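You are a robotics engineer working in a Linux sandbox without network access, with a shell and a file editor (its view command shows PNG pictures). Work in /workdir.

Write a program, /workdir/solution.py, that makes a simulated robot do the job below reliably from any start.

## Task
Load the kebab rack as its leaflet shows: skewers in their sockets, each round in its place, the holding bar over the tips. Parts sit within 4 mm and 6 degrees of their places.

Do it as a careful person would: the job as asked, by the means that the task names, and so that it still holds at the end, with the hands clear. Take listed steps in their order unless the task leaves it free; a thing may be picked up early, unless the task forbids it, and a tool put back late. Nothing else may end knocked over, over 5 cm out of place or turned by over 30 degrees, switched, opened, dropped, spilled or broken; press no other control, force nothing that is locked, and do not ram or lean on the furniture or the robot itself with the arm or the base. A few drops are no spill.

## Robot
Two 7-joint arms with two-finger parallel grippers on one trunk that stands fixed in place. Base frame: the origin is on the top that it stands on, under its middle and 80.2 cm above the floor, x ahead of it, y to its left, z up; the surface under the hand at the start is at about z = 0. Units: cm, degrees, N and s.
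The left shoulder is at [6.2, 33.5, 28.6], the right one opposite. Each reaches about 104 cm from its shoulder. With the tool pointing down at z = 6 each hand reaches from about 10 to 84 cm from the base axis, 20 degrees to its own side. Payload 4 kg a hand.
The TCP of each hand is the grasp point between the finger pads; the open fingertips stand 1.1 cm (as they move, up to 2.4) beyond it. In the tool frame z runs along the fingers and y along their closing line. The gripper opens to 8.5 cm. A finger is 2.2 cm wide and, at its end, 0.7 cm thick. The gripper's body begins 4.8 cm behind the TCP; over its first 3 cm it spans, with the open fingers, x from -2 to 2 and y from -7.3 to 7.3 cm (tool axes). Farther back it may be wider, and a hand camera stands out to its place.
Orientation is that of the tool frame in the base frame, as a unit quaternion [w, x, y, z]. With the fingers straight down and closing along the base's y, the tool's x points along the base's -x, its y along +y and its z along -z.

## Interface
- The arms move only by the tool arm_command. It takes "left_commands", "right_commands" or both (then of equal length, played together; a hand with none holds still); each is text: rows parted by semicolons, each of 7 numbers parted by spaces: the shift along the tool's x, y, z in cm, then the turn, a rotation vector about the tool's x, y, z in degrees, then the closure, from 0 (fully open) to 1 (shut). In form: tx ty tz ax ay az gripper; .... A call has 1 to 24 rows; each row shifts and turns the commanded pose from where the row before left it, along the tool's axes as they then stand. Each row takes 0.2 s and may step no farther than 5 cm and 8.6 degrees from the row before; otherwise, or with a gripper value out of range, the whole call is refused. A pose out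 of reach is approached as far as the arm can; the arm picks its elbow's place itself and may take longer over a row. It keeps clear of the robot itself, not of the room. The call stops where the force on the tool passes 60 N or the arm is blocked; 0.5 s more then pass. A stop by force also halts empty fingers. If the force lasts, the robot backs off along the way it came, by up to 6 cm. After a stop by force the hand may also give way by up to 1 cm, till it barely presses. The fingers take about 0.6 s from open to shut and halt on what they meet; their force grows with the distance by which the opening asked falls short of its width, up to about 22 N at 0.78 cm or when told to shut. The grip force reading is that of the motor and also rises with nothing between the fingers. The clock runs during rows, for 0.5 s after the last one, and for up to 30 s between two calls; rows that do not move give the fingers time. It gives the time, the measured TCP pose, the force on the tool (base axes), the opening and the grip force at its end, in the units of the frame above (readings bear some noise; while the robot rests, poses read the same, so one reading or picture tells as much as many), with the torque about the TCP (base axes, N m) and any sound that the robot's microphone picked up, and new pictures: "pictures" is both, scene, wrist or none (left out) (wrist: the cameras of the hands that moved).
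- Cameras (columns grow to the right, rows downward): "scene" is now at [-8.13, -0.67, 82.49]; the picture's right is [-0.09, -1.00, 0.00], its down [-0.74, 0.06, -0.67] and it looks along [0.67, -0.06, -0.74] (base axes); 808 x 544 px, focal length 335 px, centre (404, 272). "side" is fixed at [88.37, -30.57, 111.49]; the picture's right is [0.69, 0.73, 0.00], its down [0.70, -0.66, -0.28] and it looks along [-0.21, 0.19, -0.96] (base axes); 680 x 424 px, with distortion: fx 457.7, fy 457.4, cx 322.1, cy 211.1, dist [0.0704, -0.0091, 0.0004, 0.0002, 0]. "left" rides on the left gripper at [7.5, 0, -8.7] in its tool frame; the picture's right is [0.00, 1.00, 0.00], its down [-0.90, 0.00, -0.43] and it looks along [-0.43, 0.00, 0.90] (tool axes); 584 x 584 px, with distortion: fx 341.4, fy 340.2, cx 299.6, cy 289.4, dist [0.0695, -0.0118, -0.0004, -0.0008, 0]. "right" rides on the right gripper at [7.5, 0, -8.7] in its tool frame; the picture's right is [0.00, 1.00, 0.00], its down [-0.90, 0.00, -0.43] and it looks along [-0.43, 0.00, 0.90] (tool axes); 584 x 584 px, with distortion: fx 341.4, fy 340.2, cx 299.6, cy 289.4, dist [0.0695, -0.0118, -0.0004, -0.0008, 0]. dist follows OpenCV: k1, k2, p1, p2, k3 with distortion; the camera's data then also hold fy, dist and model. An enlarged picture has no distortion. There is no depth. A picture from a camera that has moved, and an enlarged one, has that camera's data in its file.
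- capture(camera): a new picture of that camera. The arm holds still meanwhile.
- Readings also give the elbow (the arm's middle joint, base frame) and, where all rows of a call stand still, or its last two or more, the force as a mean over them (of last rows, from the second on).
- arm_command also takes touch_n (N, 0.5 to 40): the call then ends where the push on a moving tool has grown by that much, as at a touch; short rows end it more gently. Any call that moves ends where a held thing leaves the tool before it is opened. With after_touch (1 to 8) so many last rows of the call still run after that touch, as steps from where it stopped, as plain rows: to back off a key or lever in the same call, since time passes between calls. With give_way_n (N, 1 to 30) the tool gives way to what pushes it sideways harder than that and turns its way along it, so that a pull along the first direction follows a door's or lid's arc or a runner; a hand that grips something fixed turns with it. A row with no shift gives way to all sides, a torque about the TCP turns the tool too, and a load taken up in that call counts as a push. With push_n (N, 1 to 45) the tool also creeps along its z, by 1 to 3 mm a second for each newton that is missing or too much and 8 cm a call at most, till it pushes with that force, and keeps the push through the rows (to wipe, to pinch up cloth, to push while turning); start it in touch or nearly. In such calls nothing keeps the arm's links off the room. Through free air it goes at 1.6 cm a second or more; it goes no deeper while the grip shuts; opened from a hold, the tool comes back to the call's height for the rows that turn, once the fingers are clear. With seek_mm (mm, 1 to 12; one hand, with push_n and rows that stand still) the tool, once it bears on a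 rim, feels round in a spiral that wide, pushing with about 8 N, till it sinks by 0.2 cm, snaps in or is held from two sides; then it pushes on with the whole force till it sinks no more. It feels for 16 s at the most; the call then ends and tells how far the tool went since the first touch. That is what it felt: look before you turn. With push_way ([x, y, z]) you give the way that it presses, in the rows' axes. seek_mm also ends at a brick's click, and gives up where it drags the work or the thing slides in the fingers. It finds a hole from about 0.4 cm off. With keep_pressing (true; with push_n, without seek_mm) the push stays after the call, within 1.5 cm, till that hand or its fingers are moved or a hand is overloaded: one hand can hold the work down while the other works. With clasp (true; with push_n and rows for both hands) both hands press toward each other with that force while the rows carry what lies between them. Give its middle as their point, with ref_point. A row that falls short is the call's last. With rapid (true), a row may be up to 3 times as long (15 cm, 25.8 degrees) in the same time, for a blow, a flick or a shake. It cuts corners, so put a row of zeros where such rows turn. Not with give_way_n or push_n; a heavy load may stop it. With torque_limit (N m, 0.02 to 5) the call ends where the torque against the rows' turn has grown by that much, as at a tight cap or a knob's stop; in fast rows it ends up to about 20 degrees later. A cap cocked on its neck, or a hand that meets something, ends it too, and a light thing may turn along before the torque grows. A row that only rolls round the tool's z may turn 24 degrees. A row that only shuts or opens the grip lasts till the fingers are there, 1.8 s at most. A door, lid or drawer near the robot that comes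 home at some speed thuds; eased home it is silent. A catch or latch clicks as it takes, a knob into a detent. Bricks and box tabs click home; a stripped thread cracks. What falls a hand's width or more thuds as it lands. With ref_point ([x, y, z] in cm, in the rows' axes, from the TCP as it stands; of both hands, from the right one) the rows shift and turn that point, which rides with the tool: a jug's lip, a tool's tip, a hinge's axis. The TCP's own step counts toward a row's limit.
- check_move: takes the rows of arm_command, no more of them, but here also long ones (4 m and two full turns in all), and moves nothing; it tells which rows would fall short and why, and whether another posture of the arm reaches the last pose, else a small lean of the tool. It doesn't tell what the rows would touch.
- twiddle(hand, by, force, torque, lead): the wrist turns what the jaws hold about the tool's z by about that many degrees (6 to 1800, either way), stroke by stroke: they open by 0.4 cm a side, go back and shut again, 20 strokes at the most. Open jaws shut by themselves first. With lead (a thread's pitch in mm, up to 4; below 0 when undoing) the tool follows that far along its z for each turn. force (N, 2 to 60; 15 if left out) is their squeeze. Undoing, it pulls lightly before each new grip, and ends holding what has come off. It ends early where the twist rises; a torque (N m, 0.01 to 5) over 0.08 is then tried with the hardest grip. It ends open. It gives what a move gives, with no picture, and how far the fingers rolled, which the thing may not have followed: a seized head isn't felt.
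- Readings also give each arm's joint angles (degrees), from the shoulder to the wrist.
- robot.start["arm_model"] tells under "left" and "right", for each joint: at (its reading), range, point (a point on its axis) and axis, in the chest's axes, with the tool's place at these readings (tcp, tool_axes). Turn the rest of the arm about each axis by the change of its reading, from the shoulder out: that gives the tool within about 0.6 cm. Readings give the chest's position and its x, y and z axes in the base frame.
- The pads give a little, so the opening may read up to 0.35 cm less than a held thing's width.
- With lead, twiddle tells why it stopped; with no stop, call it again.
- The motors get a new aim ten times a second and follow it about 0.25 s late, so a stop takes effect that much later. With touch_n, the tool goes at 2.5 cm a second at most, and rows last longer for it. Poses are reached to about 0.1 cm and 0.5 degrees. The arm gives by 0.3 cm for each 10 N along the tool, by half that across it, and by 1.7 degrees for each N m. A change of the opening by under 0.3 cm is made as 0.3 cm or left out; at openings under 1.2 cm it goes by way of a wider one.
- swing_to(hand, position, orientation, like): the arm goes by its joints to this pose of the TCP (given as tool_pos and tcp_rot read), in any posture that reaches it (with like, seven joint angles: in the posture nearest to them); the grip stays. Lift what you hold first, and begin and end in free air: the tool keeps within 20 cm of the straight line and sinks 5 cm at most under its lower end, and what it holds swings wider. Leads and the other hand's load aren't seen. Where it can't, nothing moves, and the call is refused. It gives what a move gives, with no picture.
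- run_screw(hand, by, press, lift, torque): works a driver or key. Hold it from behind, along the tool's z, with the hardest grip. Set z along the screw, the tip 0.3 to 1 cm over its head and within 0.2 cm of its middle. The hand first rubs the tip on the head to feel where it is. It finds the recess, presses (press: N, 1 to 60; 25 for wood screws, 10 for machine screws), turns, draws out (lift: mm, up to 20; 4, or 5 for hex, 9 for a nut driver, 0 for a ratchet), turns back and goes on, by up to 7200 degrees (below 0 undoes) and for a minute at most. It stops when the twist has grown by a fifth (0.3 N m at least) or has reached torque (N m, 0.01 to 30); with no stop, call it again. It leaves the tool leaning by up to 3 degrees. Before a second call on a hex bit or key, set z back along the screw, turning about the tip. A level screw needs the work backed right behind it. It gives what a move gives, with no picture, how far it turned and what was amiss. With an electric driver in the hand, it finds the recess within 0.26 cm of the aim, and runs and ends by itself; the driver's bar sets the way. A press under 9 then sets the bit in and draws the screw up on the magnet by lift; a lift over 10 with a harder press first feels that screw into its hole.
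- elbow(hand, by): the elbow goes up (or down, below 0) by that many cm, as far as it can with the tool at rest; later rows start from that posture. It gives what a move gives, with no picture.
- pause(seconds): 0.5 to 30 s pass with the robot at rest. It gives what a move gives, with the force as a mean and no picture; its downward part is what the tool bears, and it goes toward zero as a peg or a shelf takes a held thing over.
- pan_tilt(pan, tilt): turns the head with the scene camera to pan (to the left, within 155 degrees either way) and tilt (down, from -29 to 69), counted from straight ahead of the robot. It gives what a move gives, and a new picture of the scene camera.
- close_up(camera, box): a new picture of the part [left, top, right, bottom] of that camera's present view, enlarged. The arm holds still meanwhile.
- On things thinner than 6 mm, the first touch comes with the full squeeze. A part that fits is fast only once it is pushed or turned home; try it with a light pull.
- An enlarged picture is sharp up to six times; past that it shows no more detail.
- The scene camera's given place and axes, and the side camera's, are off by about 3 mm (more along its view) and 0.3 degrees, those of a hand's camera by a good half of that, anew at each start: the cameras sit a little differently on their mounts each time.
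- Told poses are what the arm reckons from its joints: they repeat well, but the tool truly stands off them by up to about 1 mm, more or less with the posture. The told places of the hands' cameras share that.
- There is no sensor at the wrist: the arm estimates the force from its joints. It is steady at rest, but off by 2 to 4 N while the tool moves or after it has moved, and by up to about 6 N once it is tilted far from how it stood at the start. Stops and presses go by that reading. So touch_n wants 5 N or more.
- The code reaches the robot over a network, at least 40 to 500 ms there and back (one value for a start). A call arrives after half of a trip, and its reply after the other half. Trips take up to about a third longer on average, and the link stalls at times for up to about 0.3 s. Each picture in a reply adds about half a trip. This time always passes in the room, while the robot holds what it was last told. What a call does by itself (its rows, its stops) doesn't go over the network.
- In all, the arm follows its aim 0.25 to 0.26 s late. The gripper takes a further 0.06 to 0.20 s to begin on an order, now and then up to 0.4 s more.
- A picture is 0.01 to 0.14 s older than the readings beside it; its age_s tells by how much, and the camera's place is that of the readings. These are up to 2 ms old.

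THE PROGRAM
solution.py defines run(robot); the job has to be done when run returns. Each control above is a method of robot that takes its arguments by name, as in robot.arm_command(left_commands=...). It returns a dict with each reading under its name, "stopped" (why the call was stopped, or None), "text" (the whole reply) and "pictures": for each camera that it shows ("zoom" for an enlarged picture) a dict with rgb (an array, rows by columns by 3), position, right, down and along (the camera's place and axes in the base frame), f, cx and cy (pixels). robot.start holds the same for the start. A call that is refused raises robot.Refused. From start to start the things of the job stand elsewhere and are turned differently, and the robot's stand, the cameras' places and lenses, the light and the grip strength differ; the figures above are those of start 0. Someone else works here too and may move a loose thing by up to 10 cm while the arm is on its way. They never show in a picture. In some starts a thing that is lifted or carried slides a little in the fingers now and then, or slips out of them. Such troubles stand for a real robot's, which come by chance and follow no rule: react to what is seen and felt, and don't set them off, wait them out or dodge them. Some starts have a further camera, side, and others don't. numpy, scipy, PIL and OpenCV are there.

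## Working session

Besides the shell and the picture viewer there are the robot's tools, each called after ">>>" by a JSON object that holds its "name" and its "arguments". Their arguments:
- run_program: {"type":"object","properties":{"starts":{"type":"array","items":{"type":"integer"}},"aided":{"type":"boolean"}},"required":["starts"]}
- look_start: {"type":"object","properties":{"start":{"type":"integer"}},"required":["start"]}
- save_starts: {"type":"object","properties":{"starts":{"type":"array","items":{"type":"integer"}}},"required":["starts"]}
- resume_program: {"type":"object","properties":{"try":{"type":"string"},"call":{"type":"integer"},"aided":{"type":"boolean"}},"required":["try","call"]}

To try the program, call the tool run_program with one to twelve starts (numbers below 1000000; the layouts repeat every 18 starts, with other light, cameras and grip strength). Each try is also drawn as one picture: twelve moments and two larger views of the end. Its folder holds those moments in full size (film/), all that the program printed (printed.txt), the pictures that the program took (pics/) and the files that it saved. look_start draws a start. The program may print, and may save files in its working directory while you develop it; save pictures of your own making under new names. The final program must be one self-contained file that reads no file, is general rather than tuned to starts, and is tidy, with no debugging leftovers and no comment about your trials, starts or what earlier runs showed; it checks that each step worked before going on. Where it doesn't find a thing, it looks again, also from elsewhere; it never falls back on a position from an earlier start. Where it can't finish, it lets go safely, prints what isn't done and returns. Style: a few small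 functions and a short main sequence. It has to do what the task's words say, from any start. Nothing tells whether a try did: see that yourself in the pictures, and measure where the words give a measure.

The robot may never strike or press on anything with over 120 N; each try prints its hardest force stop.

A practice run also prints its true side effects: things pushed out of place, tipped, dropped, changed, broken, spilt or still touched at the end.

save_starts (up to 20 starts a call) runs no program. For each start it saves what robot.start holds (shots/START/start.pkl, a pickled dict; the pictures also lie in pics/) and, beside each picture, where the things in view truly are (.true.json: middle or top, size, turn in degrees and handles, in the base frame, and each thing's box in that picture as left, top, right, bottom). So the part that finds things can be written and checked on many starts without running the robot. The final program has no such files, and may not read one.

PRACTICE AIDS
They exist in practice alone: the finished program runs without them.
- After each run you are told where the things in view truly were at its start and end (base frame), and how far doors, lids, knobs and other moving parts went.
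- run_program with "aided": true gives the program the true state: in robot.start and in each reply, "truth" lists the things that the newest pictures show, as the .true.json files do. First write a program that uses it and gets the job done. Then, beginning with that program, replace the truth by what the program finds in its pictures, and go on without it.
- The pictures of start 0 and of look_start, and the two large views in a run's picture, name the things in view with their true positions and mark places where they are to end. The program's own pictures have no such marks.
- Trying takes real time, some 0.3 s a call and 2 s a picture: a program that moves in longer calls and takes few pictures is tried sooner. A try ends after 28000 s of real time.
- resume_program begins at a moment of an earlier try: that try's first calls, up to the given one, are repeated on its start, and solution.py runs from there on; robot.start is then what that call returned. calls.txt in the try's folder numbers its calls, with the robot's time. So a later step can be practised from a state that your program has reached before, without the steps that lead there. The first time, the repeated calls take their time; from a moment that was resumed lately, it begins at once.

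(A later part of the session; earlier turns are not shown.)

```bash
cd /workdir && cat src/e_steps.py src/z_debug.py
```

```text
def grip_of(kind, place, lean):
    """The tool's pose in the frame of the thing that it grips at this place along it and with this lean."""
    return frame((0, place, 0) if kind == "bar" else place * UP) @ facing(90, lean) @ frame(-HANDLING[kind].pad * UP)


def hovers(kind, tool, goal):
    """Where the tool stops over the goal, ahead and to the robot's side of it, so that its camera sees load and goal."""
    how, (ahead, left) = HANDLING[kind], spin(azimuth(tool[:3, 1]) + 90)[:3, :2].T
    return [frame(x * ahead - np.copysign(y, left @ tool[:3, 3]) * left) @ raised(tool, how.hover - goal[2, 3])
            for x, y in how.asides]


def comfort(bench, arm, tools, room):
    """Up to about 1, the more so with joints and hand far from their limits; below 0 where it won't do."""
    ease = min(map(arm.ease, tools))
    return (min((ease - 3) / 25, (room - 0.25) / 1.5, 1) + ease / 500 * (ease > 3 and room > 0.25)) * bench.whim()


def grasps(bench, arm, thing, grip):
    """The comfort of each way to take the thing with this grip, and the turn of the thing's frame that goes with it."""
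    how, points = HANDLING[thing.kind], bench.obstacles(arm, thing.pose, 30, but=thing)
    for flip, angle in product((0,) if thing.kind == "skewer" else (0, 180), how.angles):
        twist = frame(turn=(0, flip, 0)) @ spin(angle)
        tool = thing.pose @ twist @ grip
        if tool[2, 2] < -0.5 and abs(tool[2, 1]) < 0.5 and arm.ease(tool) > 0:
            lifted = bench.over_floor(tool, how.width)
            room = min(distance(hand_shape(how.width), raised(lifted, by), points).min(initial=9) for by in (0, 3))
            askew, shallow = abs(tool[2, 1]), (lifted - tool)[2, 3] / (2.4 - how.pad)
            yield comfort(bench, arm, [lifted, raised(lifted, LOOK)], room) * max(0, 1 - 2 * askew - shallow ** 2), twist


def seats(bench, arm, kind, grip, goal, direct):
    """The comfort of each way to bring a gripped thing to the goal, its turn there, and how far above it to let go.

    A round may slide down its skewer by itself, and what is only put down may be let go tipped.
    """
    how, points, slide = HANDLING[kind], bench.obstacles(arm, goal, 30), 6 * (direct and kind in ROUNDS)
    for angle, tip in product(how.angles, [0] if direct else (0, 40, -40)):
        turn = spin(angle) @ frame(turn=(tip, 0, 0))
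        tool = goal @ turn @ grip
        if tool[2, 2] < -0.5 and abs(tool[2, 1]) < 0.1 and (sunk := bottom(kind, goal) - bottom(kind, goal @ turn)) < 1.5:
            ease_at = [tool, *hovers(kind, tool, goal), raised(tool, how.hover - goal[2, 3])]
            for drop in sunk + np.arange(0, slide + 0.01, 0.4) if arm.ease(tool) > 0 else ():
                room = distance(hand_shape(how.width - 0.7), raised(tool, drop), points).min(initial=9)
                if room > 0.6:
                    yield comfort(bench, arm, ease_at, room + slide) * (1 - drop / 10 - abs(tip) / 120), turn, drop
                    break


def free_spots(bench, kind, near):
    """Some poses in which a thing can be put down on the open board, the nearest to the pose near first."""
    points, shape = bench.obstacles(None, bench.board, 70), [tube(2, -2, 2)] if kind in ROUNDS else SHAPES[kind]
    turns = {"skewer": range(0, 360, 45), "bar": (0, 45, 90, 135)}.get(kind, [0])
    spots = sorted((bench.board @ frame(spot) for spot in grid(*(bench.half - 6), 5)), key=lambda spot: apart(spot, near))
    poses = (spot @ spin(turn) @ HANDLING[kind].lying for spot in spots for turn in turns)
    return islice((pose for pose in poses if distance(shape, pose, points).min(initial=9) > 3
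                   and (bench.floor(apply(pose, corners(shape)), -3) == BOARD_Z).all()), 8 * len(turns))


def holds(bench, thing, grips):
    """For each arm and grip that can take the thing: a bonus for the earlier grips and the nearer arm, and how it is taken."""
    for arm, (rank, hold) in product(bench.arms, enumerate(grips)):
        grip = grip_of(thing.kind, *hold)
        ease, twist = max(grasps(bench, arm, thing, grip), key=first, default=(0, None))
        if ease > 0:
            yield -0.3 * rank / len(grips) - apart(thing.pose, arm.home) / 150, Plan(arm, thing, twist, grip, ease)


def best_plan(bench, starts, goal, direct):
    """The best way to go on to the goal from one of these holds, or None."""
    options = [(min(plan.comfort, seat) + 0.3 * (plan.comfort + seat) + bonus,
                plan._replace(comfort=min(plan.comfort, seat), goal=between(bench.rack, goal) @ turn, drop=drop, direct=direct))
               for bonus, plan in starts
               for seat, turn, drop in seats(bench, plan.arm, plan.thing.kind, plan.grip, goal, direct) if seat > 0]
    return max(options, key=first, default=(0, None))[1]


def direct_plan(bench, thing, goal):
    return best_plan(bench, holds(bench, thing, HANDLING[thing.kind].grips), goal, True)


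def detour(bench, thing, goal=None):
    """A way to move the thing onto the open board, to a spot from where it can well be taken to the goal; or None."""
    how, options = HANDLING[thing.kind], [(0, None)]
    starts = list(holds(bench, thing, how.grips + how.odd_grips))
    for spot in free_spots(bench, thing.kind, thing.pose) if starts else ():
        plan = best_plan(bench, starts, spot, False)
        onward = plan and (plan if goal is None else direct_plan(bench, Thing(thing.kind, spot), goal))
        if onward:
            options.append((plan.comfort + onward.comfort, plan))
            if onward.comfort > 0.7 and len(options) > 4:
                break
    return max(options, key=first)[1]


def make_plan(bench, thing, slot):
    """A way to take the thing to its slot; else to a better spot; else to move a neighbour out of its way; else None."""
    goal, body = bench.rack @ slot, apply(thing.pose, surface(SHAPES[thing.kind]))
    neighbours = [other for other in bench.loose if other is not thing and other.kind != "skewer"
                  and distance(SHAPES[other.kind], other.pose, body).min() < 3]
    return (direct_plan(bench, thing, goal) or detour(bench, thing, goal)
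            or next(filter(None, (detour(bench, other) for other in neighbours)), None))


def shifts(bench, thing):
    """The shifts that a thing is free to make, each after its merit: how well the fingers get round the thing then."""
    (kind, pose), how = thing, HANDLING[thing.kind]
    points, grips = bench.obstacles(None, pose, 30), [grip_of(kind, *hold) for hold in (how.grips + how.odd_grips)[::2]]
    for far, way in product((3, 8), range(0, 360, 45)):
        shift = far * spin(azimuth(pose[:3, 0]) + way)[:3, 0]
        poses = [frame(share * shift) @ pose for share in np.linspace(0, 1, 5)]
        rooms = [distance(SHAPES[kind], there, points).min(initial=9) for there in poses]
        if min(rooms) > min(0, rooms[0]) - 0.2 and bench.floor(poses[-1][None, :3, 3], -2) > 0:
            moved = Thing(kind, poses[-1])
            eases = [ease for arm, grip in product(bench.arms, grips) for ease, _ in grasps(bench, arm, moved, grip)]
            yield max(eases, default=-9) + min(rooms[-1], 5) / 5, shift


def aim(bench, plan):
    """Looks at the thing from above. Gives it as it lies and the turn to take it with; None if the plan no longer fits."""
    arm, (kind, pose) = plan.arm, plan.thing
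    views = look_twice(bench, arm, raised(pose @ plan.twist @ plan.grip, LOOK), HANDLING[kind].width)
    thing = review(bench, views, plan.thing)
    swings = [(np.linalg.norm(turn_of(between(arm.pose, thing.pose @ twist @ plan.grip))), twist)
              for ease, twist in grasps(bench, arm, thing, plan.grip) if ease > 0]
    swing, twist = min(swings, key=first, default=(180, None))
    return thing, twist if swing < 15 else None


def lift(bench, arm, free):
    """Draws the load straight up; one that is free to move aside is first drawn out from under what overhangs it."""
    kind, margin = arm.load.kind, bench.leeway(arm, arm.pose, 0, arm.opening)
    starts = [frame(shift + 0.2 * UP) @ arm.pose for shift in grid(1.5 * free, 1.5 * free, 0.75)]
    start = max(starts, key=lambda tool: min(0.15, *(margin(raised(tool, by)) for by in range(5))) - apart(tool, arm.pose) / 100)
    if not arm.go(start, raised(start, LOOK), step=1.0) or not arm.load:
        raise Mishap(f"the {kind} did not come up")


def pick(bench, plan):
    """Takes the thing; tells whether it did. If it lies otherwise than planned, it only notes that."""
    (thing, twist), arm, how = aim(bench, plan), plan.arm, HANDLING[plan.thing.kind]
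    if twist is None:
        return False
    kind, pose = thing
    tool = bench.over_floor(pose @ twist @ plan.grip, how.width)
    if not (arm.go(raised(tool, LOOK - 1), raised(tool, how.near)) and arm.go(tool, touch_n=8)):
        bench.bumps.append(apply(arm.pose, [(0, side * (how.width / 2 + 0.4), 2.4) for side in (-1, 1)]))
        raise Mishap(f"the fingers met something beside the {kind}")
    score, now = fit([arm.look()], resting(kind, pose), pose, slack(kind, pose))
    bench.forget(thing)
    if score < 0.6 * SURE[kind] or apart(now, pose) > 0.7:
        raise Mishap(f"the {kind} has moved")
    arm.jaws(0)
    if abs(arm.opening - THICKNESS[kind]) > 0.1 * THICKNESS[kind] + 0.1:
        arm.jaws(how.width)
        bench.doubted.append(pose)
        raise Mishap(f"the fingers missed the {kind}")
    bench.fixtures += [apply(pose, surface([prism])) for prism in resting(kind, pose)[len(SHAPES[kind]):]]
    arm.load = Thing(kind, between(arm.pose, pose @ twist))
    lift(bench, arm, free=pose[2, 3] < 5 and (pose[2, 2] < 0.9 or kind != "skewer"))
    return True


def gauge(arm, view):
    """Measures how the load sits between the fingers; it may have slid down and swung about the pads."""
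    kind, wide = arm.load.kind, play(arm.load.kind) * (1, 3, 3, 3, 1, 1, 1, 1)
    pads = apply(np.linalg.inv(arm.load.pose), HANDLING[kind].pad * UP)
    shape, pose = moved(SHAPES["gripped" if kind == "skewer" else kind], -pads), arm.pose @ arm.load.pose @ frame(pads)
    score, slid = fit([view], shape, raised(pose, -wide[2]), wide, tries=60)
    if score > 1.3 * fit([view], shape, pose, play(kind), tries=30)[0]:
        pose = slid
    if kind != "bar":
        view = arm.look(view.box(apply(pose, corners(shape)[:, None] + grid(0.7, 0.7, 1.4)).reshape(-1, 3)))
    score, pose = fit([view], shape, pose, play(kind), tries=30)
    if score < 0.5 * SURE[kind]:
        raise Mishap(f"the {kind} can't be made out in the fingers")
    pose = pose @ frame(-pads)
    arm.load = Thing(kind, between(arm.pose, fit([view], HOLE, pose, FINE)[1] if kind in ROUNDS else pose))


def sight(bench, arm, goal):
    """Measures the load and the rack with one camera, so that its errors cancel; gives the goal as it then stands."""
    kind, views = arm.load.kind, []
    for tool in hovers(kind, bench.rack @ goal @ np.linalg.inv(arm.load.pose), goal):
        bench.travel(arm, tool)
        views.append((arm.look(), arm.pose))
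    gauge(arm, views[-1][0])
    for view, tool in views:
        view.hiding.append((SHAPES[kind], tool @ arm.load.pose))
    views = list(map(first, views))
    score, rack = fit(views, bench.loaded, bench.rack, slack("rack", bench.rack))
    if score < 0.7 * SURE["rack"]:
        bench.lose_rack()
        raise Mishap("the rack is not where it was")
    bench.rack, top = rack, HANDLING[kind].entry - 3
    mates = [prism for prism in bench.loaded if prism[6] > top and (kind == "bar" or abs(prism[1] - goal[1, 3]) < 1)]
    return fit(views, mates, rack, FINE)[1] @ goal


def lower(arm, goal, drop, wider):
    """Feels the load down onto the goal, trying all round it; tells whether it is on, or has left the fingers."""
    kind, grip = arm.load.kind, np.linalg.inv(arm.load.pose)
    how, toward = HANDLING[kind], azimuth((goal @ grip)[:3, 1]) + 90 + 30 * wider - azimuth(goal[:3, 0])
    ring = [frame(how.give * (far + 0.8 * wider) * spin(toward + angle)[:3, 0])
            for far, angle in ((1, 180), (2, 180), (1, 0), (1, 240), (1, 120), (1, 60), (1, 300), (2, 0))]
    height = how.entry + 0.6

    def reach(miss, level, **options):
        return arm.load and arm.go(raised(goal @ miss @ grip, level - goal[2, 3]), **options)

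    clear = reach(np.eye(4), height + 1.1)
    for miss in (np.eye(4), *(spin(turn) for turn in (0.8, -0.8) if kind == "bar"), *ring):
        if not (clear and reach(miss, height, step=0.5, touch_n=9)):
            break
        if reach(miss, how.bite, step=0.2, touch_n=7):
            reach(miss, goal[2, 3] + drop + 0.1, step=0.5, touch_n=7)
            return True
        height = min(how.entry, arm.pose[2, 3] - grip[2, 3] + 0.2) + 0.6
        clear = reach(miss, height + 0.2, step=0.7)
    return not arm.load


def place(bench, plan, slot):
    """Brings the load into its slot, lets go and checks that it sits there."""
    arm, kind, how = plan.arm, plan.thing.kind, HANDLING[plan.thing.kind]
    for wider in range(1 if kind in ROUNDS else 3):
        if lower(arm, sight(bench, arm, plan.goal), plan.drop, wider):
            arm.jaws(how.width - 0.7)
        arm.rise(how.hover + plan.grip[2, 3])
        if not arm.load:
            break
    if arm.load or not seated(bench, [arm.look()], kind, slot):
        raise Mishap(f"the {kind} does not sit in its place")


def put_down(bench, arm, goal):
    """Sets the load down on the board at the goal, and lets go."""
    kind = arm.load.kind
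    tool = bench.over_floor(goal @ np.linalg.inv(arm.load.pose), HANDLING[kind].width)
    bench.travel(arm, raised(tool, 5))
    arm.go(tool, touch_n=6)
    arm.jaws(HANDLING[kind].width)
    arm.rise(tool[2, 3] + LOOK)
    bench.note(kind, goal)


def nudge(bench, thing):
    """Pushes a thing that the fingers can't get round toward the open, with the shut fingertips."""
    thing = review(bench, look_down(bench, thing.pose[:3, 3]), thing)
    bench.forget(thing)
    body, options = apply(thing.pose, surface(SHAPES[thing.kind])), []
    middle = body.mean(0) * (1 - UP)
    for (merit, shift), arm in product(shifts(bench, thing), bench.arms):
        way, margin = unit(shift), bench.leeway(arm, thing.pose, 25, 0)
        rear = ((body - middle) @ way)[abs(np.cross(body - middle, way)[:, 2]) < 1.5].min()
        for turn, lean, high in product(range(0, 360, 90), (0, 20, 40, -25), (0, body[:, 2].max() - 1.6)):
            tips = frame(middle + (rear - 2.1) * way + high * UP) @ facing(azimuth(way) + turn, lean)
            tool = bench.over_floor(tips @ frame(-2.4 * UP), 0)
            room = min(margin(frame(by) @ tool) for by in (5 * UP, 0 * UP, shift / 2, shift + way))
            if room > 0.1 and distance(hand_shape(0), tool, body).min() > 0.3:
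                options.append((merit + room * bench.whim() - abs(lean) / 400 - high / 20, arm, tool, shift + way))
    if not options:
        raise Mishap(f"the {thing.kind} is out of reach")
    _, arm, tool, stroke = max(options, key=first)
    arm.width = 0
    bench.travel(arm, raised(tool, 5))
    arm.go(tool, touch_n=8)
    arm.go(raised(arm.pose, 0.1), frame(stroke) @ raised(arm.pose, 0.1), step=0.5, touch_n=12)
    arm.go(frame(0.5 * (UP - unit(stroke))) @ arm.pose)
    arm.rise(tool[2, 3] + LOOK)
    bench.last_seen = middle + stroke


def let_go(bench):
    """Frees both hands: they go up, and a load goes onto the board."""
    for arm in bench.arms:
        arm.rise(19)
        if arm.load:
            kind, grip = arm.load.kind, np.linalg.inv(arm.load.pose)
            goals = [(ease, raised(spot @ turn, drop)) for spot in free_spots(bench, kind, arm.pose)
                     for ease, turn, drop in seats(bench, arm, kind, grip, spot, False)]
            if not goals:
                raise Mishap(f"there is no room to put the {kind} down")
            put_down(bench, arm, max(goals, key=first)[1])


def fell_in(bench, kind, slot):
    """Whether a thing that was lost over its slot sits in it after all."""
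    if bench.rack is None or apart(frame(bench.last_seen), bench.rack @ slot) > 10:
        return False
    views = look_down(bench, apply(bench.rack @ slot, (-10, 0, 0)))
    refresh(bench, views, bench.last_seen, 0)
    return seated(bench, views, kind, slot)


def fill(bench, kind, slot):
    """Fills one slot of the rack; after a mishap it takes stock and tries again."""
    for _ in range(12):
        try:
            let_go(bench)
            if bench.missing()[kind] and fell_in(bench, kind, slot):
                return bench.add(kind, slot)
            if bench.missing()[kind] or bench.rack is None:
                survey(bench, [kind])
            thing = bench.nearest(kind)
            plan = make_plan(bench, thing, slot)
            if plan is None:
                nudge(bench, thing)
            elif pick(bench, plan):
                if plan.direct:
                    place(bench, plan, slot)
                    return bench.add(kind, slot)
                put_down(bench, plan.arm, raised(bench.rack @ plan.goal, plan.drop))
        except Mishap as mishap:
            print(f"Trying again: {mishap}.")
            bench.setbacks += 1
    raise Mishap(f"the {kind} could not be placed")


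def run(robot):
    bench, to_do = Bench(robot), list(SLOTS)
    try:
        for arm in bench.arms:
            arm.go_home()
        find_board(bench)
        survey(bench, bench.wanted)
        while to_do:
            fill(bench, *to_do[0])
            to_do.pop(0)
        bench.park()
        print("The rack is loaded.")
    except (Mishap, robot.Refused) as trouble:
        print(f"Stopped, as {trouble}. Not placed:", ", ".join(kind for kind, _ in to_do) or "nothing")
        with suppress(Mishap, robot.Refused):
            let_go(bench)
            bench.park()


# ---------------- development only
import pickle, time, traceback
_N=[0]; _LAST={}; _T0=time.process_time()
np.set_printoptions(precision=2,suppress=True,linewidth=200)
_BRIEF=[]; _print=print; _LOG=open('log.txt','w')
def _say(*a): _print(f"[{_LAST.get('clock',0):.0f}|{_LAST.get('calls',0)}]",*a,file=_LOG,flush=True)
def print(*a): _say(*a); _print(f"[{_LAST.get('clock',0):.0f}]",*a)
class _Spy:
    def __init__(s,r): s.r=r; s.start=r.start; s.Refused=r.Refused
    def __getattr__(s,name):
        def call(**k):
            rep=getattr(s.r,name)(**k); _LAST['calls']=_LAST.get('calls',0)+1
            if 'clock' in rep: _LAST['clock']=rep['clock']; _LAST['rep']=rep
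            if rep.get('pictures'):
                _LAST['truth']=rep.get('truth',[]); _N[0]+=1
                for cam,p in rep['pictures'].items():
                    o=dict(p,truth=_LAST['truth'],cam=k.get('camera'),**{q:w for q,w in _LAST['rep'].items() if q.endswith(('_pos','_rot','_opening'))}); o['rgb']=cv2.imencode('.png',p['rgb'])[1]
                    pickle.dump(o,open(f'{_N[0]:03d}.pkl','wb'))
            ex=[l for l in rep['text'].split('\n') if any(w in l for w in ('reach','sound','hear','thud','left the'))]
            if rep.get('stopped') or ex:
                h='left' if 'left_commands' in k else 'right'
                _say('   !',name,h,rep['stopped'],ex,rep[h+'_tool_pos'],rep[h+'_ft_force'],'open',rep[h+'_opening'],np.round(rep[h+'_joint angles']))
            return rep
        return call
def _true(kind,pose):
    c=[t for t in _LAST.get('truth',[]) if kind in t['name']]
    if not c: return ''
    mid=apply(pose,(0,0,{'skewer':4.2,'rack':7.6}.get(kind,0)))
    t=min(c,key=lambda t:np.linalg.norm(t['centre']-mid))
    return f"err {mid-t['centre']} truetilt {t['tilt']}"+(f" yawerr {wrap(2*(azimuth(pose[:3,1])-t['yaw']))/2:.1f}" if kind in('bar','rack') else '')
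def _tilt(p): return np.degrees(np.arccos(min(1,abs(p[2,2]))))
def _kind(shape): return next((k for k,v in SHAPES.items() if len(v)==len(shape) and np.allclose(np.array(v)[:,2:5],np.array(shape)[:,2:5])),'hole' if shape is HOLE else 'rack' if shape[0]==SHAPES['rack'][0] else 'mates')
def _unmoved(shape,pose):
    k=_kind(shape); return pose@frame(np.subtract(shape[0],SHAPES[k][0])[[0,1,5]]) if k in SHAPES else pose
_depth=[0]
def _wrap(owner,name,show,quiet=False):
    f=owner[name] if isinstance(owner,dict) else getattr(owner,name)
    def g(*a,**k):
        _depth[0]+=quiet; t=time.process_time()
        try: out=f(*a,**k)
        finally: _depth[0]-=quiet
        if not _depth[0]: show(out,time.process_time()-t,*a,**k)
        return out
    if isinstance(owner,dict): owner[name]=g
    else: setattr(owner,name,g)
G=globals()
_wrap(G,'fit',lambda o,t,v,shape,pose,*a,**k:_say(f'  fit #{_N[0]}',_kind(shape),f'{o[0]:.2f} moved',between(pose,o[1])[:3,3],f'tilt {_tilt(o[1]):.1f}',_true({'held up':'skewer','fallen':'skewer','gripped':'skewer'}.get(_kind(shape),_kind(shape)),_unmoved(shape,o[1]))))
_wrap(G,'match',lambda *a,**k:None,True)
_wrap(G,'refresh',lambda *a,**k:None,True)
_wrap(G,'locate',lambda o,t,v,kind,*a,**k:_say(f'  locate #{_N[0]} {t:.0f}s',kind,f'{o[0]:.2f}',o[1][:3,3],f'tilt {_tilt(o[1]):.0f}',_true(kind,o[1])),True)
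_wrap(G,'spot',lambda o,t,v,kind,*a,**k:len(v)>1 and _say(f'  spot #{_N[0]} {kind} {t:.0f}s',*[f'{s:.2f}{p[:2,3].round(1)}t{_tilt(p):.0f}'+('*' if _ok(kind,p) else '') for s,p in o]),True)
_wrap(G,'survey',lambda o,t,b,*a,**k:_say(f'survey {t:.0f}s',len(b.loose),'of',sum(b.wanted.values())))
def _ok(kind,pose): return any(kind in t['name'] and np.linalg.norm(t['centre']-apply(pose,(0,0,4.2*(kind=='skewer'))))<1.2 for t in _LAST['truth'])
_wrap(G,'make_plan',lambda p,t,*a:_say(f'PLAN {t:.0f}s',a[1].kind,a[1].pose[:3,3],'NONE') if p is None else _say(f'PLAN {t:.0f}s',p.thing.kind,p.thing.pose[:3,3],p.arm.name,'lean %.0f'%_tilt(p.grip),'h %.0f t %.0f'%(azimuth((p.thing.pose@p.twist@p.grip)[:3,1])+90,_tilt(p.thing.pose@p.twist@p.grip)),'-> %.0f'%(azimuth((a[0].rack@p.goal@p.grip)[:3,1])+90),p.goal[:3,3],'drop %.1f'%p.drop,'' if p.direct else 'PUT DOWN'))
_wrap(G,'lower',lambda o,t,arm,goal,*a:_say('  lower',o,'off',between(goal,arm.pose@arm.load.pose)[:3,3] if arm.load else None,'F',_LAST['rep'][arm.name+'_ft_force'],'open',arm.opening,'J',np.round(_LAST['rep'][arm.name+'_joint angles'])))
_wrap(G,'nudge',lambda o,t,b,th:_say(f'  NUDGE {t:.0f}s',th.pose[:3,3],b.last_seen))
_fill=fill; _dead=set(); _make_plan=make_plan; _MIS=[0]; _survey=survey; _LIMIT=[6]
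class _Skip(Exception): pass
def _state(bench,tag): pickle.dump(({k:v for k,v in vars(bench).items() if k not in('robot','arms')},[(a.pose,a.opening,a.load and tuple(a.load)) for a in bench.arms],_N[0]),open(f'{tag}{_N[0]:03d}.st','wb'))
def _plain(bench,tag):
    l=bench.loose; bench.loose=[tuple(t) for t in l]; _state(bench,tag); bench.loose=l
def make_plan(bench,thing,slot):
    _MIS[0]+=1; _plain(bench,'plan')
    if _MIS[0]>_LIMIT[0]: raise _Skip
    return _make_plan(bench,thing,slot)
def survey(bench,kinds):
    _plain(bench,'survey'); _survey(bench,kinds)
def fill(bench,kind,slot):
    _MIS[0]=0
    if kind!='skewer' and (slot[1,3] in _dead or kind=='bar' and _dead): return
    try: _fill(bench,kind,slot); _say('DONE',kind)
    except _Skip:
        print('SKIP',kind); _dead.add(slot[1,3]); bench.wanted[kind]-=1
        for t in sorted((t for t in bench.loose if t.kind==kind),key=lambda t:apart(t.pose,bench.rack))[:len([t for t in bench.loose if t.kind==kind])-bench.wanted[kind]]:
            bench.forget(t); bench.fixtures.append(apply(t.pose,surface(SHAPES[kind])))
_run=run
def run(robot):
    try: _run(_Spy(robot))
    except Exception: _say(traceback.format_exc()); print(traceback.format_exc()[-300:])
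    _say('cpu',round(time.process_time()-_T0))
```

```bash
cd /workdir && grep -n "lower False" runs/034_*/log.txt; cat lg.sh; cat st.py | head -40
```

```text
runs/034_start181/log.txt:21:[135|53]   lower False off [0.03 0.21 3.28] F [0.1, -1.2, -2.4] open 0.59 J [ 31.  57. -36.  52.  33.  80.  70.]
runs/034_start192/log.txt:32:[165|71]   lower False off [0.03 0.3  3.34] F [-1.2, -1.4, -0.1] open 0.61 J [ 24.  51. -32.  63.  27.  75.  36.]
runs/034_start193/log.txt:127:[496|227]   lower False off [0.04 0.66 6.65] F [-0.1, -0.6, -2.6] open 3.89 J [ 51.  43.  11.  69.  18.  60. -76.]
#!/bin/sh
# lg.sh run from to
cat runs/$1/log.txt | sed -e 's/; the commanded pose.*\] \[\([0-9]*\.[0-9]*, [-0-9.]*, [-0-9.]*\] \[\)/ [\1/' -e 's/the force on the tool changed by as much as was asked/TOUCH/' -e 's/arm_command //' -e 's/  */ /g' -e 's/\[ /[/g' | awk -F'[[|]' -v a=$2 -v b=$3 '$2>=a && $2<=b' | cut -c1-190
import sys,glob,re,numpy as np
from collections import defaultdict
S=defaultdict(list); R=defaultdict(list)
for f in sorted(glob.glob(f'runs/{sys.argv[1]}_*/log.txt')):
    kind=None;n=0;live=False
    for l in open(f):
        m=re.search(r'PLAN \d+s (\w+)',l)
        if m: kind=m[1] if m[1] in('skewer','bar') else 'round'
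        m=re.search(r'fit #\d+ rack ([-\d.]+)',l)
        if m: R[kind].append(float(m[1]))
        if ' mates ' in l: n=0;live=True
        if live and 'TOUCH' in l or live and 'as much as was asked' in l: n+=1
        if ' lower ' in l: S[kind].append(n); live=False
for k,v in S.items(): print(k,len(v),'touches',np.bincount(v),'rack score',np.percentile(R[k],[0,10,50,100]))
```

```bash
cd /workdir && sh lg.sh 034_start181 90 190 | head -50; echo ------; sh lg.sh 034_start192 120 220 | head -50
```

```text
[94|24] fit #11 gripped 0.43 moved [0.14 0.13 1.13] tilt 0.2 err [-0.13 0.12 -0.09] truetilt 0
[94|24] fit #11 gripped 0.45 moved [0.14 0.07 -0.27] tilt 0.2 err [-0.11 0.15 -0.14] truetilt 0
[94|25] fit #12 gripped 0.53 moved [0.16 -0.28 0.19] tilt 4.1 err [-0.11 0.24 0.32] truetilt 0
[94|25] fit #12 rack 0.41 moved [-0.12 0.31 -0.05] tilt 0.0 err [-0.25 0.17 -0.06] truetilt 0 yawerr 0.3
[94|25] fit #12 mates 0.34 moved [-0.02 -0. -0. ] tilt 0.0 
[102|28] ! left stopped in row 6 (left hand): TOUCH [53.14, -9.28, 14.95] [0.0, 0.7, 2.1] open 0.59 [30. 57. -37. 52. 34. 80. 70.]
[106|31] ! left stopped in row 5 (left hand): TOUCH [53.26, -9.23, 14.92] [0.6, -0.3, -0.2] open 0.59 [30. 58. -37. 51. 34. 81. 70.]
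[110|34] ! left stopped in row 6 (left hand): TOUCH [53.41, -9.08, 14.93] [0.9, 0.4, -0.6] open 0.59 [30. 57. -37. 52. 34. 80. 71.]
[113|37] ! left stopped in row 6 (left hand): TOUCH [53.07, -9.32, 14.92] [0.7, -2.0, -0.4] open 0.59 [30. 57. -37. 52. 34. 80. 70.]
[118|40] ! left stopped in row 6 (left hand): TOUCH [53.13, -9.14, 14.91] [0.2, -0.6, -0.8] open 0.59 [30. 57. -37. 52. 34. 80. 70.]
[122|43] ! left stopped in row 7 (left hand): TOUCH [53.37, -9.37, 14.92] [1.3, 0.4, 0.5] open 0.59 [30. 58. -36. 51. 34. 81. 71.]
[126|46] ! left stopped in row 6 (left hand): TOUCH [53.31, -9.34, 14.92] [0.2, 0.1, 0.3] open 0.59 [30. 58. -36. 51. 34. 81. 71.]
[130|49] ! left stopped in row 5 (left hand): TOUCH [53.09, -9.26, 14.93] [-0.2, -1.0, -0.2] open 0.59 [30. 57. -36. 52. 33. 80. 70.]
[134|52] ! left stopped in row 7 (left hand): TOUCH [53.01, -9.51, 14.91] [1.1, -0.2, 0.0] open 0.59 [31. 57. -36. 51. 33. 80. 71.]
[135|53] lower False off [0.03 0.21 3.28] F [0.1, -1.2, -2.4] open 0.59 J [31. 57. -36. 52. 33. 80. 70.]
[138|56] fit #13 gripped 0.45 moved [0.09 0.42 0.96] tilt 4.7 err [-0.25 0.18 -0.1 ] truetilt 4
[138|56] fit #13 gripped 0.48 moved [-0.08 -0. -0.07] tilt 1.0 err [-0.07 0.27 0.2 ] truetilt 4
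[138|57] fit #14 gripped 0.39 moved [-0.13 0.24 -0.34] tilt 3.3 err [-0.11 0.18 -0.06] truetilt 4
[138|57] fit #14 rack 0.39 moved [0.1 -0.02 0.07] tilt 0.0 err [-0.15 0.15 0.02] truetilt 0 yawerr 0.3
[138|57] fit #14 mates 0.30 moved [-0.01 -0.01 -0. ] tilt 0.0 
[147|61] lower True off [0.01 -0. 0.07] F [-0.4, -1.0, 0.3] open 0.59 J [28. 57. -36. 56. 32. 74. 71.]
[150|64] fit #15 skewer 0.31 moved [0.05 0.09 -0.21] tilt 0.0 err [-0.06 0.24 -0.19] truetilt 0
[150|64] DONE skewer
[150|64] PLAN 1s skewer [62.51 27.76 3.6 ] left lean 0 h -70 t 0 -> -40 [0. 0. 4.2] drop -0.0 
[159|68] locate #17 4s skewer 0.65 [62.25 28.02 3.54] tilt 0 err [-0.25 0.02 -0.06] truetilt 0
[168|71] fit #18 held up 0.52 moved [0.02 -0.01 -0.06] tilt 0.0 err [-0.23 0.01 -0.06] truetilt 0
[177|75] fit #19 gripped 0.56 moved [0.12 0.05 1.38] tilt 0.2 err [-0.22 -0.11 -0.01] truetilt 0
[177|75] fit #19 gripped 0.58 moved [0.12 0.02 0. ] tilt 0.2 err [-0.23 -0.1 -0.04] truetilt 0
[177|76] fit #20 gripped 0.77 moved [0.12 0.08 0.04] tilt 0.2 err [-0.19 -0.13 0. ] truetilt 0
[177|76] fit #20 rack 0.34 moved [-0.12 -0.21 -0.13] tilt 0.0 err [-0.27 -0.06 -0.12] truetilt 0 yawerr 0.3
[177|76] fit #20 mates 0.55 moved [0. 0.01 -0. ] tilt 0.0 
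[187|80] lower True off [0.05 0.04 0.15] F [1.0, 0.5, -0.4] open 0.59 J [27. 48. -19. 70. 16. 64. -8.]
[189|83] fit #21 skewer 0.39 moved [0.01 0.04 -0.06] tilt 0.0 err [-0.27 -0.03 -0.17] truetilt 0
[189|83] DONE skewer
[189|83] PLAN 2s skewer [62.22 35.02 3.6 ] left lean 0 h -30 t 0 -> -80 [0. 7. 4.2] drop -0.0 
------
[125|42] fit #17 gripped 0.52 moved [0.14 0.14 1.23] tilt 0.8 err [-0.2 0.02 -0.11] truetilt 0
[125|42] fit #17 gripped 0.51 moved [0.11 -0.19 0.04] tilt 2.5 err [-0.18 0.17 0.06] truetilt 0
[125|43] fit #18 gripped 0.51 moved [0.1 -0.34 -0.08] tilt 3.2 err [-0.18 0.29 -0.07] truetilt 0
[125|43] fit #18 rack 0.52 moved [-0.12 -0.05 0.05] tilt 0.0 err [-0.17 0.12 -0.15] truetilt 0 yawerr 0.3
[125|43] fit #18 mates 0.58 moved [0. 0. -0.] tilt 0.0 
[131|46] ! left stopped in row 8 (left hand): TOUCH [53.54, -2.27, 14.76] [0.5, -1.8, -0.1] open 0.61 [23. 52. -33. 63. 29. 74. 35.]
[135|49] ! left stopped in row 7 (left hand): TOUCH [53.57, -2.16, 14.79] [1.0, -1.6, 1.4] open 0.61 [23. 52. -33. 63. 29. 75. 35.]
[139|52] ! left stopped in row 7 (left hand): TOUCH [53.48, -2.04, 14.77] [1.5, -0.2, 0.1] open 0.61 [23. 51. -33. 64. 29. 74. 35.]
[144|55] ! left stopped in row 7 (left hand): TOUCH [53.51, -2.47, 14.73] [-1.3, -1.0, 1.8] open 0.61 [24. 52. -33. 63. 28. 75. 35.]
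[148|58] ! left stopped in row 8 (left hand): TOUCH [53.4, -2.23, 14.76] [-0.1, -1.4, 0.6] open 0.61 [24. 51. -32. 63. 28. 75. 36.]
[152|61] ! left stopped in row 7 (left hand): TOUCH [53.64, -2.23, 14.78] [0.4, -0.3, 1.4] open 0.61 [24. 52. -32. 63. 28. 75. 36.]
[156|64] ! left stopped in row 8 (left hand): TOUCH [53.64, -2.41, 14.77] [0.4, 0.6, 0.5] open 0.61 [24. 51. -32. 63. 28. 74. 35.]
[160|67] ! left stopped in row 8 (left hand): TOUCH [53.42, -2.41, 14.76] [-0.2, -1.8, 0.6] open 0.61 [24. 51. -32. 64. 28. 74. 35.]
[164|70] ! left stopped in row 8 (left hand): TOUCH [53.55, -2.62, 14.74] [-0.4, -1.6, 0.4] open 0.61 [24. 52. -32. 62. 28. 75. 35.]
[165|71] lower False off [0.03 0.3 3.34] F [-1.2, -1.4, -0.1] open 0.61 J [24. 51. -32. 63. 27. 75. 36.]
[168|74] fit #19 gripped 0.47 moved [-0.03 -0.69 0.56] tilt 0.7 err [-0.1 0.86 -0.92] truetilt 6
[168|74] fit #19 gripped 0.47 moved [-0.03 -0.04 -0.22] tilt 2.7 err [-0.1 0.4 -0.32] truetilt 6
[168|75] fit #20 gripped 0.45 moved [-0.03 0.05 -0.13] tilt 3.1 err [-0.1 0.34 -0.23] truetilt 6
[168|75] fit #20 rack 0.44 moved [0.05 0.01 -0. ] tilt 0.0 err [-0.12 0.14 -0.16] truetilt 0 yawerr 0.3
[168|75] fit #20 mates 0.47 moved [0.01 0.01 -0. ] tilt 0.0 
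[177|79] lower True off [0.04 0. 0.21] F [-0.5, -1.6, 3.8] open 0.61 J [22. 51. -32. 68. 26. 68. 36.]
[179|82] fit #21 skewer 0.35 moved [-0.03 0.05 -0.16] tilt 0.0 err [-0.15 0.19 -0.32] truetilt 0
[179|82] DONE skewer
[179|82] PLAN 2s skewer [62.27 35.05 3.6 ] left lean 0 h -60 t 0 -> -90 [0. 7. 4.2] drop 0.0 
[188|86] locate #23 4s skewer 0.65 [62.29 35.07 3.35] tilt 0 err [-0.21 0.07 -0.25] truetilt 0
[197|89] fit #24 held up 0.43 moved [-0.02 -0.03 -0.26] tilt 0.0 err [-0.23 0.04 -0.26] truetilt 0
[206|93] fit #25 gripped 0.58 moved [0.15 -0.12 0.97] tilt 0.4 err [-0.19 0.28 -0.3 ] truetilt 0
[206|93] fit #25 gripped 0.62 moved [0.15 -0.02 -0.27] tilt 0.4 err [-0.18 0.19 -0.19] truetilt 0
[206|94] fit #26 gripped 0.78 moved [0.13 0.04 -0.22] tilt 0.4 err [-0.16 0.14 -0.14] truetilt 0
[206|94] fit #26 rack 0.48 moved [-0.02 0. 0.13] tilt 0.0 err [-0.14 0.14 -0.02] truetilt 0 yawerr 0.2
[206|94] fit #26 mates 0.62 moved [0.01 -0.05 -0. ] tilt 0.0 
[214|98] lower True off [0. 0.1 -0. ] F [1.1, -0.9, 0.4] open 0.61 J [13. 46. -32. 78. 26. 62. 41.]
[216|101] fit #27 skewer 0.46 moved [0.02 0.03 -0.25] tilt 0.0 err [-0.15 0.17 -0.27] truetilt 0
[216|101] DONE skewer
[216|101] PLAN 4s corn [67.05 -30.65 2.2 ] right lean 25 h -60 t 25 -> 90 [0. -7. 5.6] drop 2.0 
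```

```bash
cd /workdir && cat show.py; python show.py 034_start181 4 11 12 19 20 && cp v/show.png v/s1.png && python show.py 034_start192 4 17 18 25 26
```

```text
import sys
from dev import *
d=sys.argv[1]; ims=[]
for n in sys.argv[3:]:
    p=L(f'runs/{d}/{int(n):03d}.pkl'); im=p['rgb'][:,:,::-1].copy(); cv2.putText(im,n,(4,16),0,0.6,(0,255,255),1,cv2.LINE_AA); ims.append(im)
sheet(ims,'v/show.png',int(sys.argv[2]))
```

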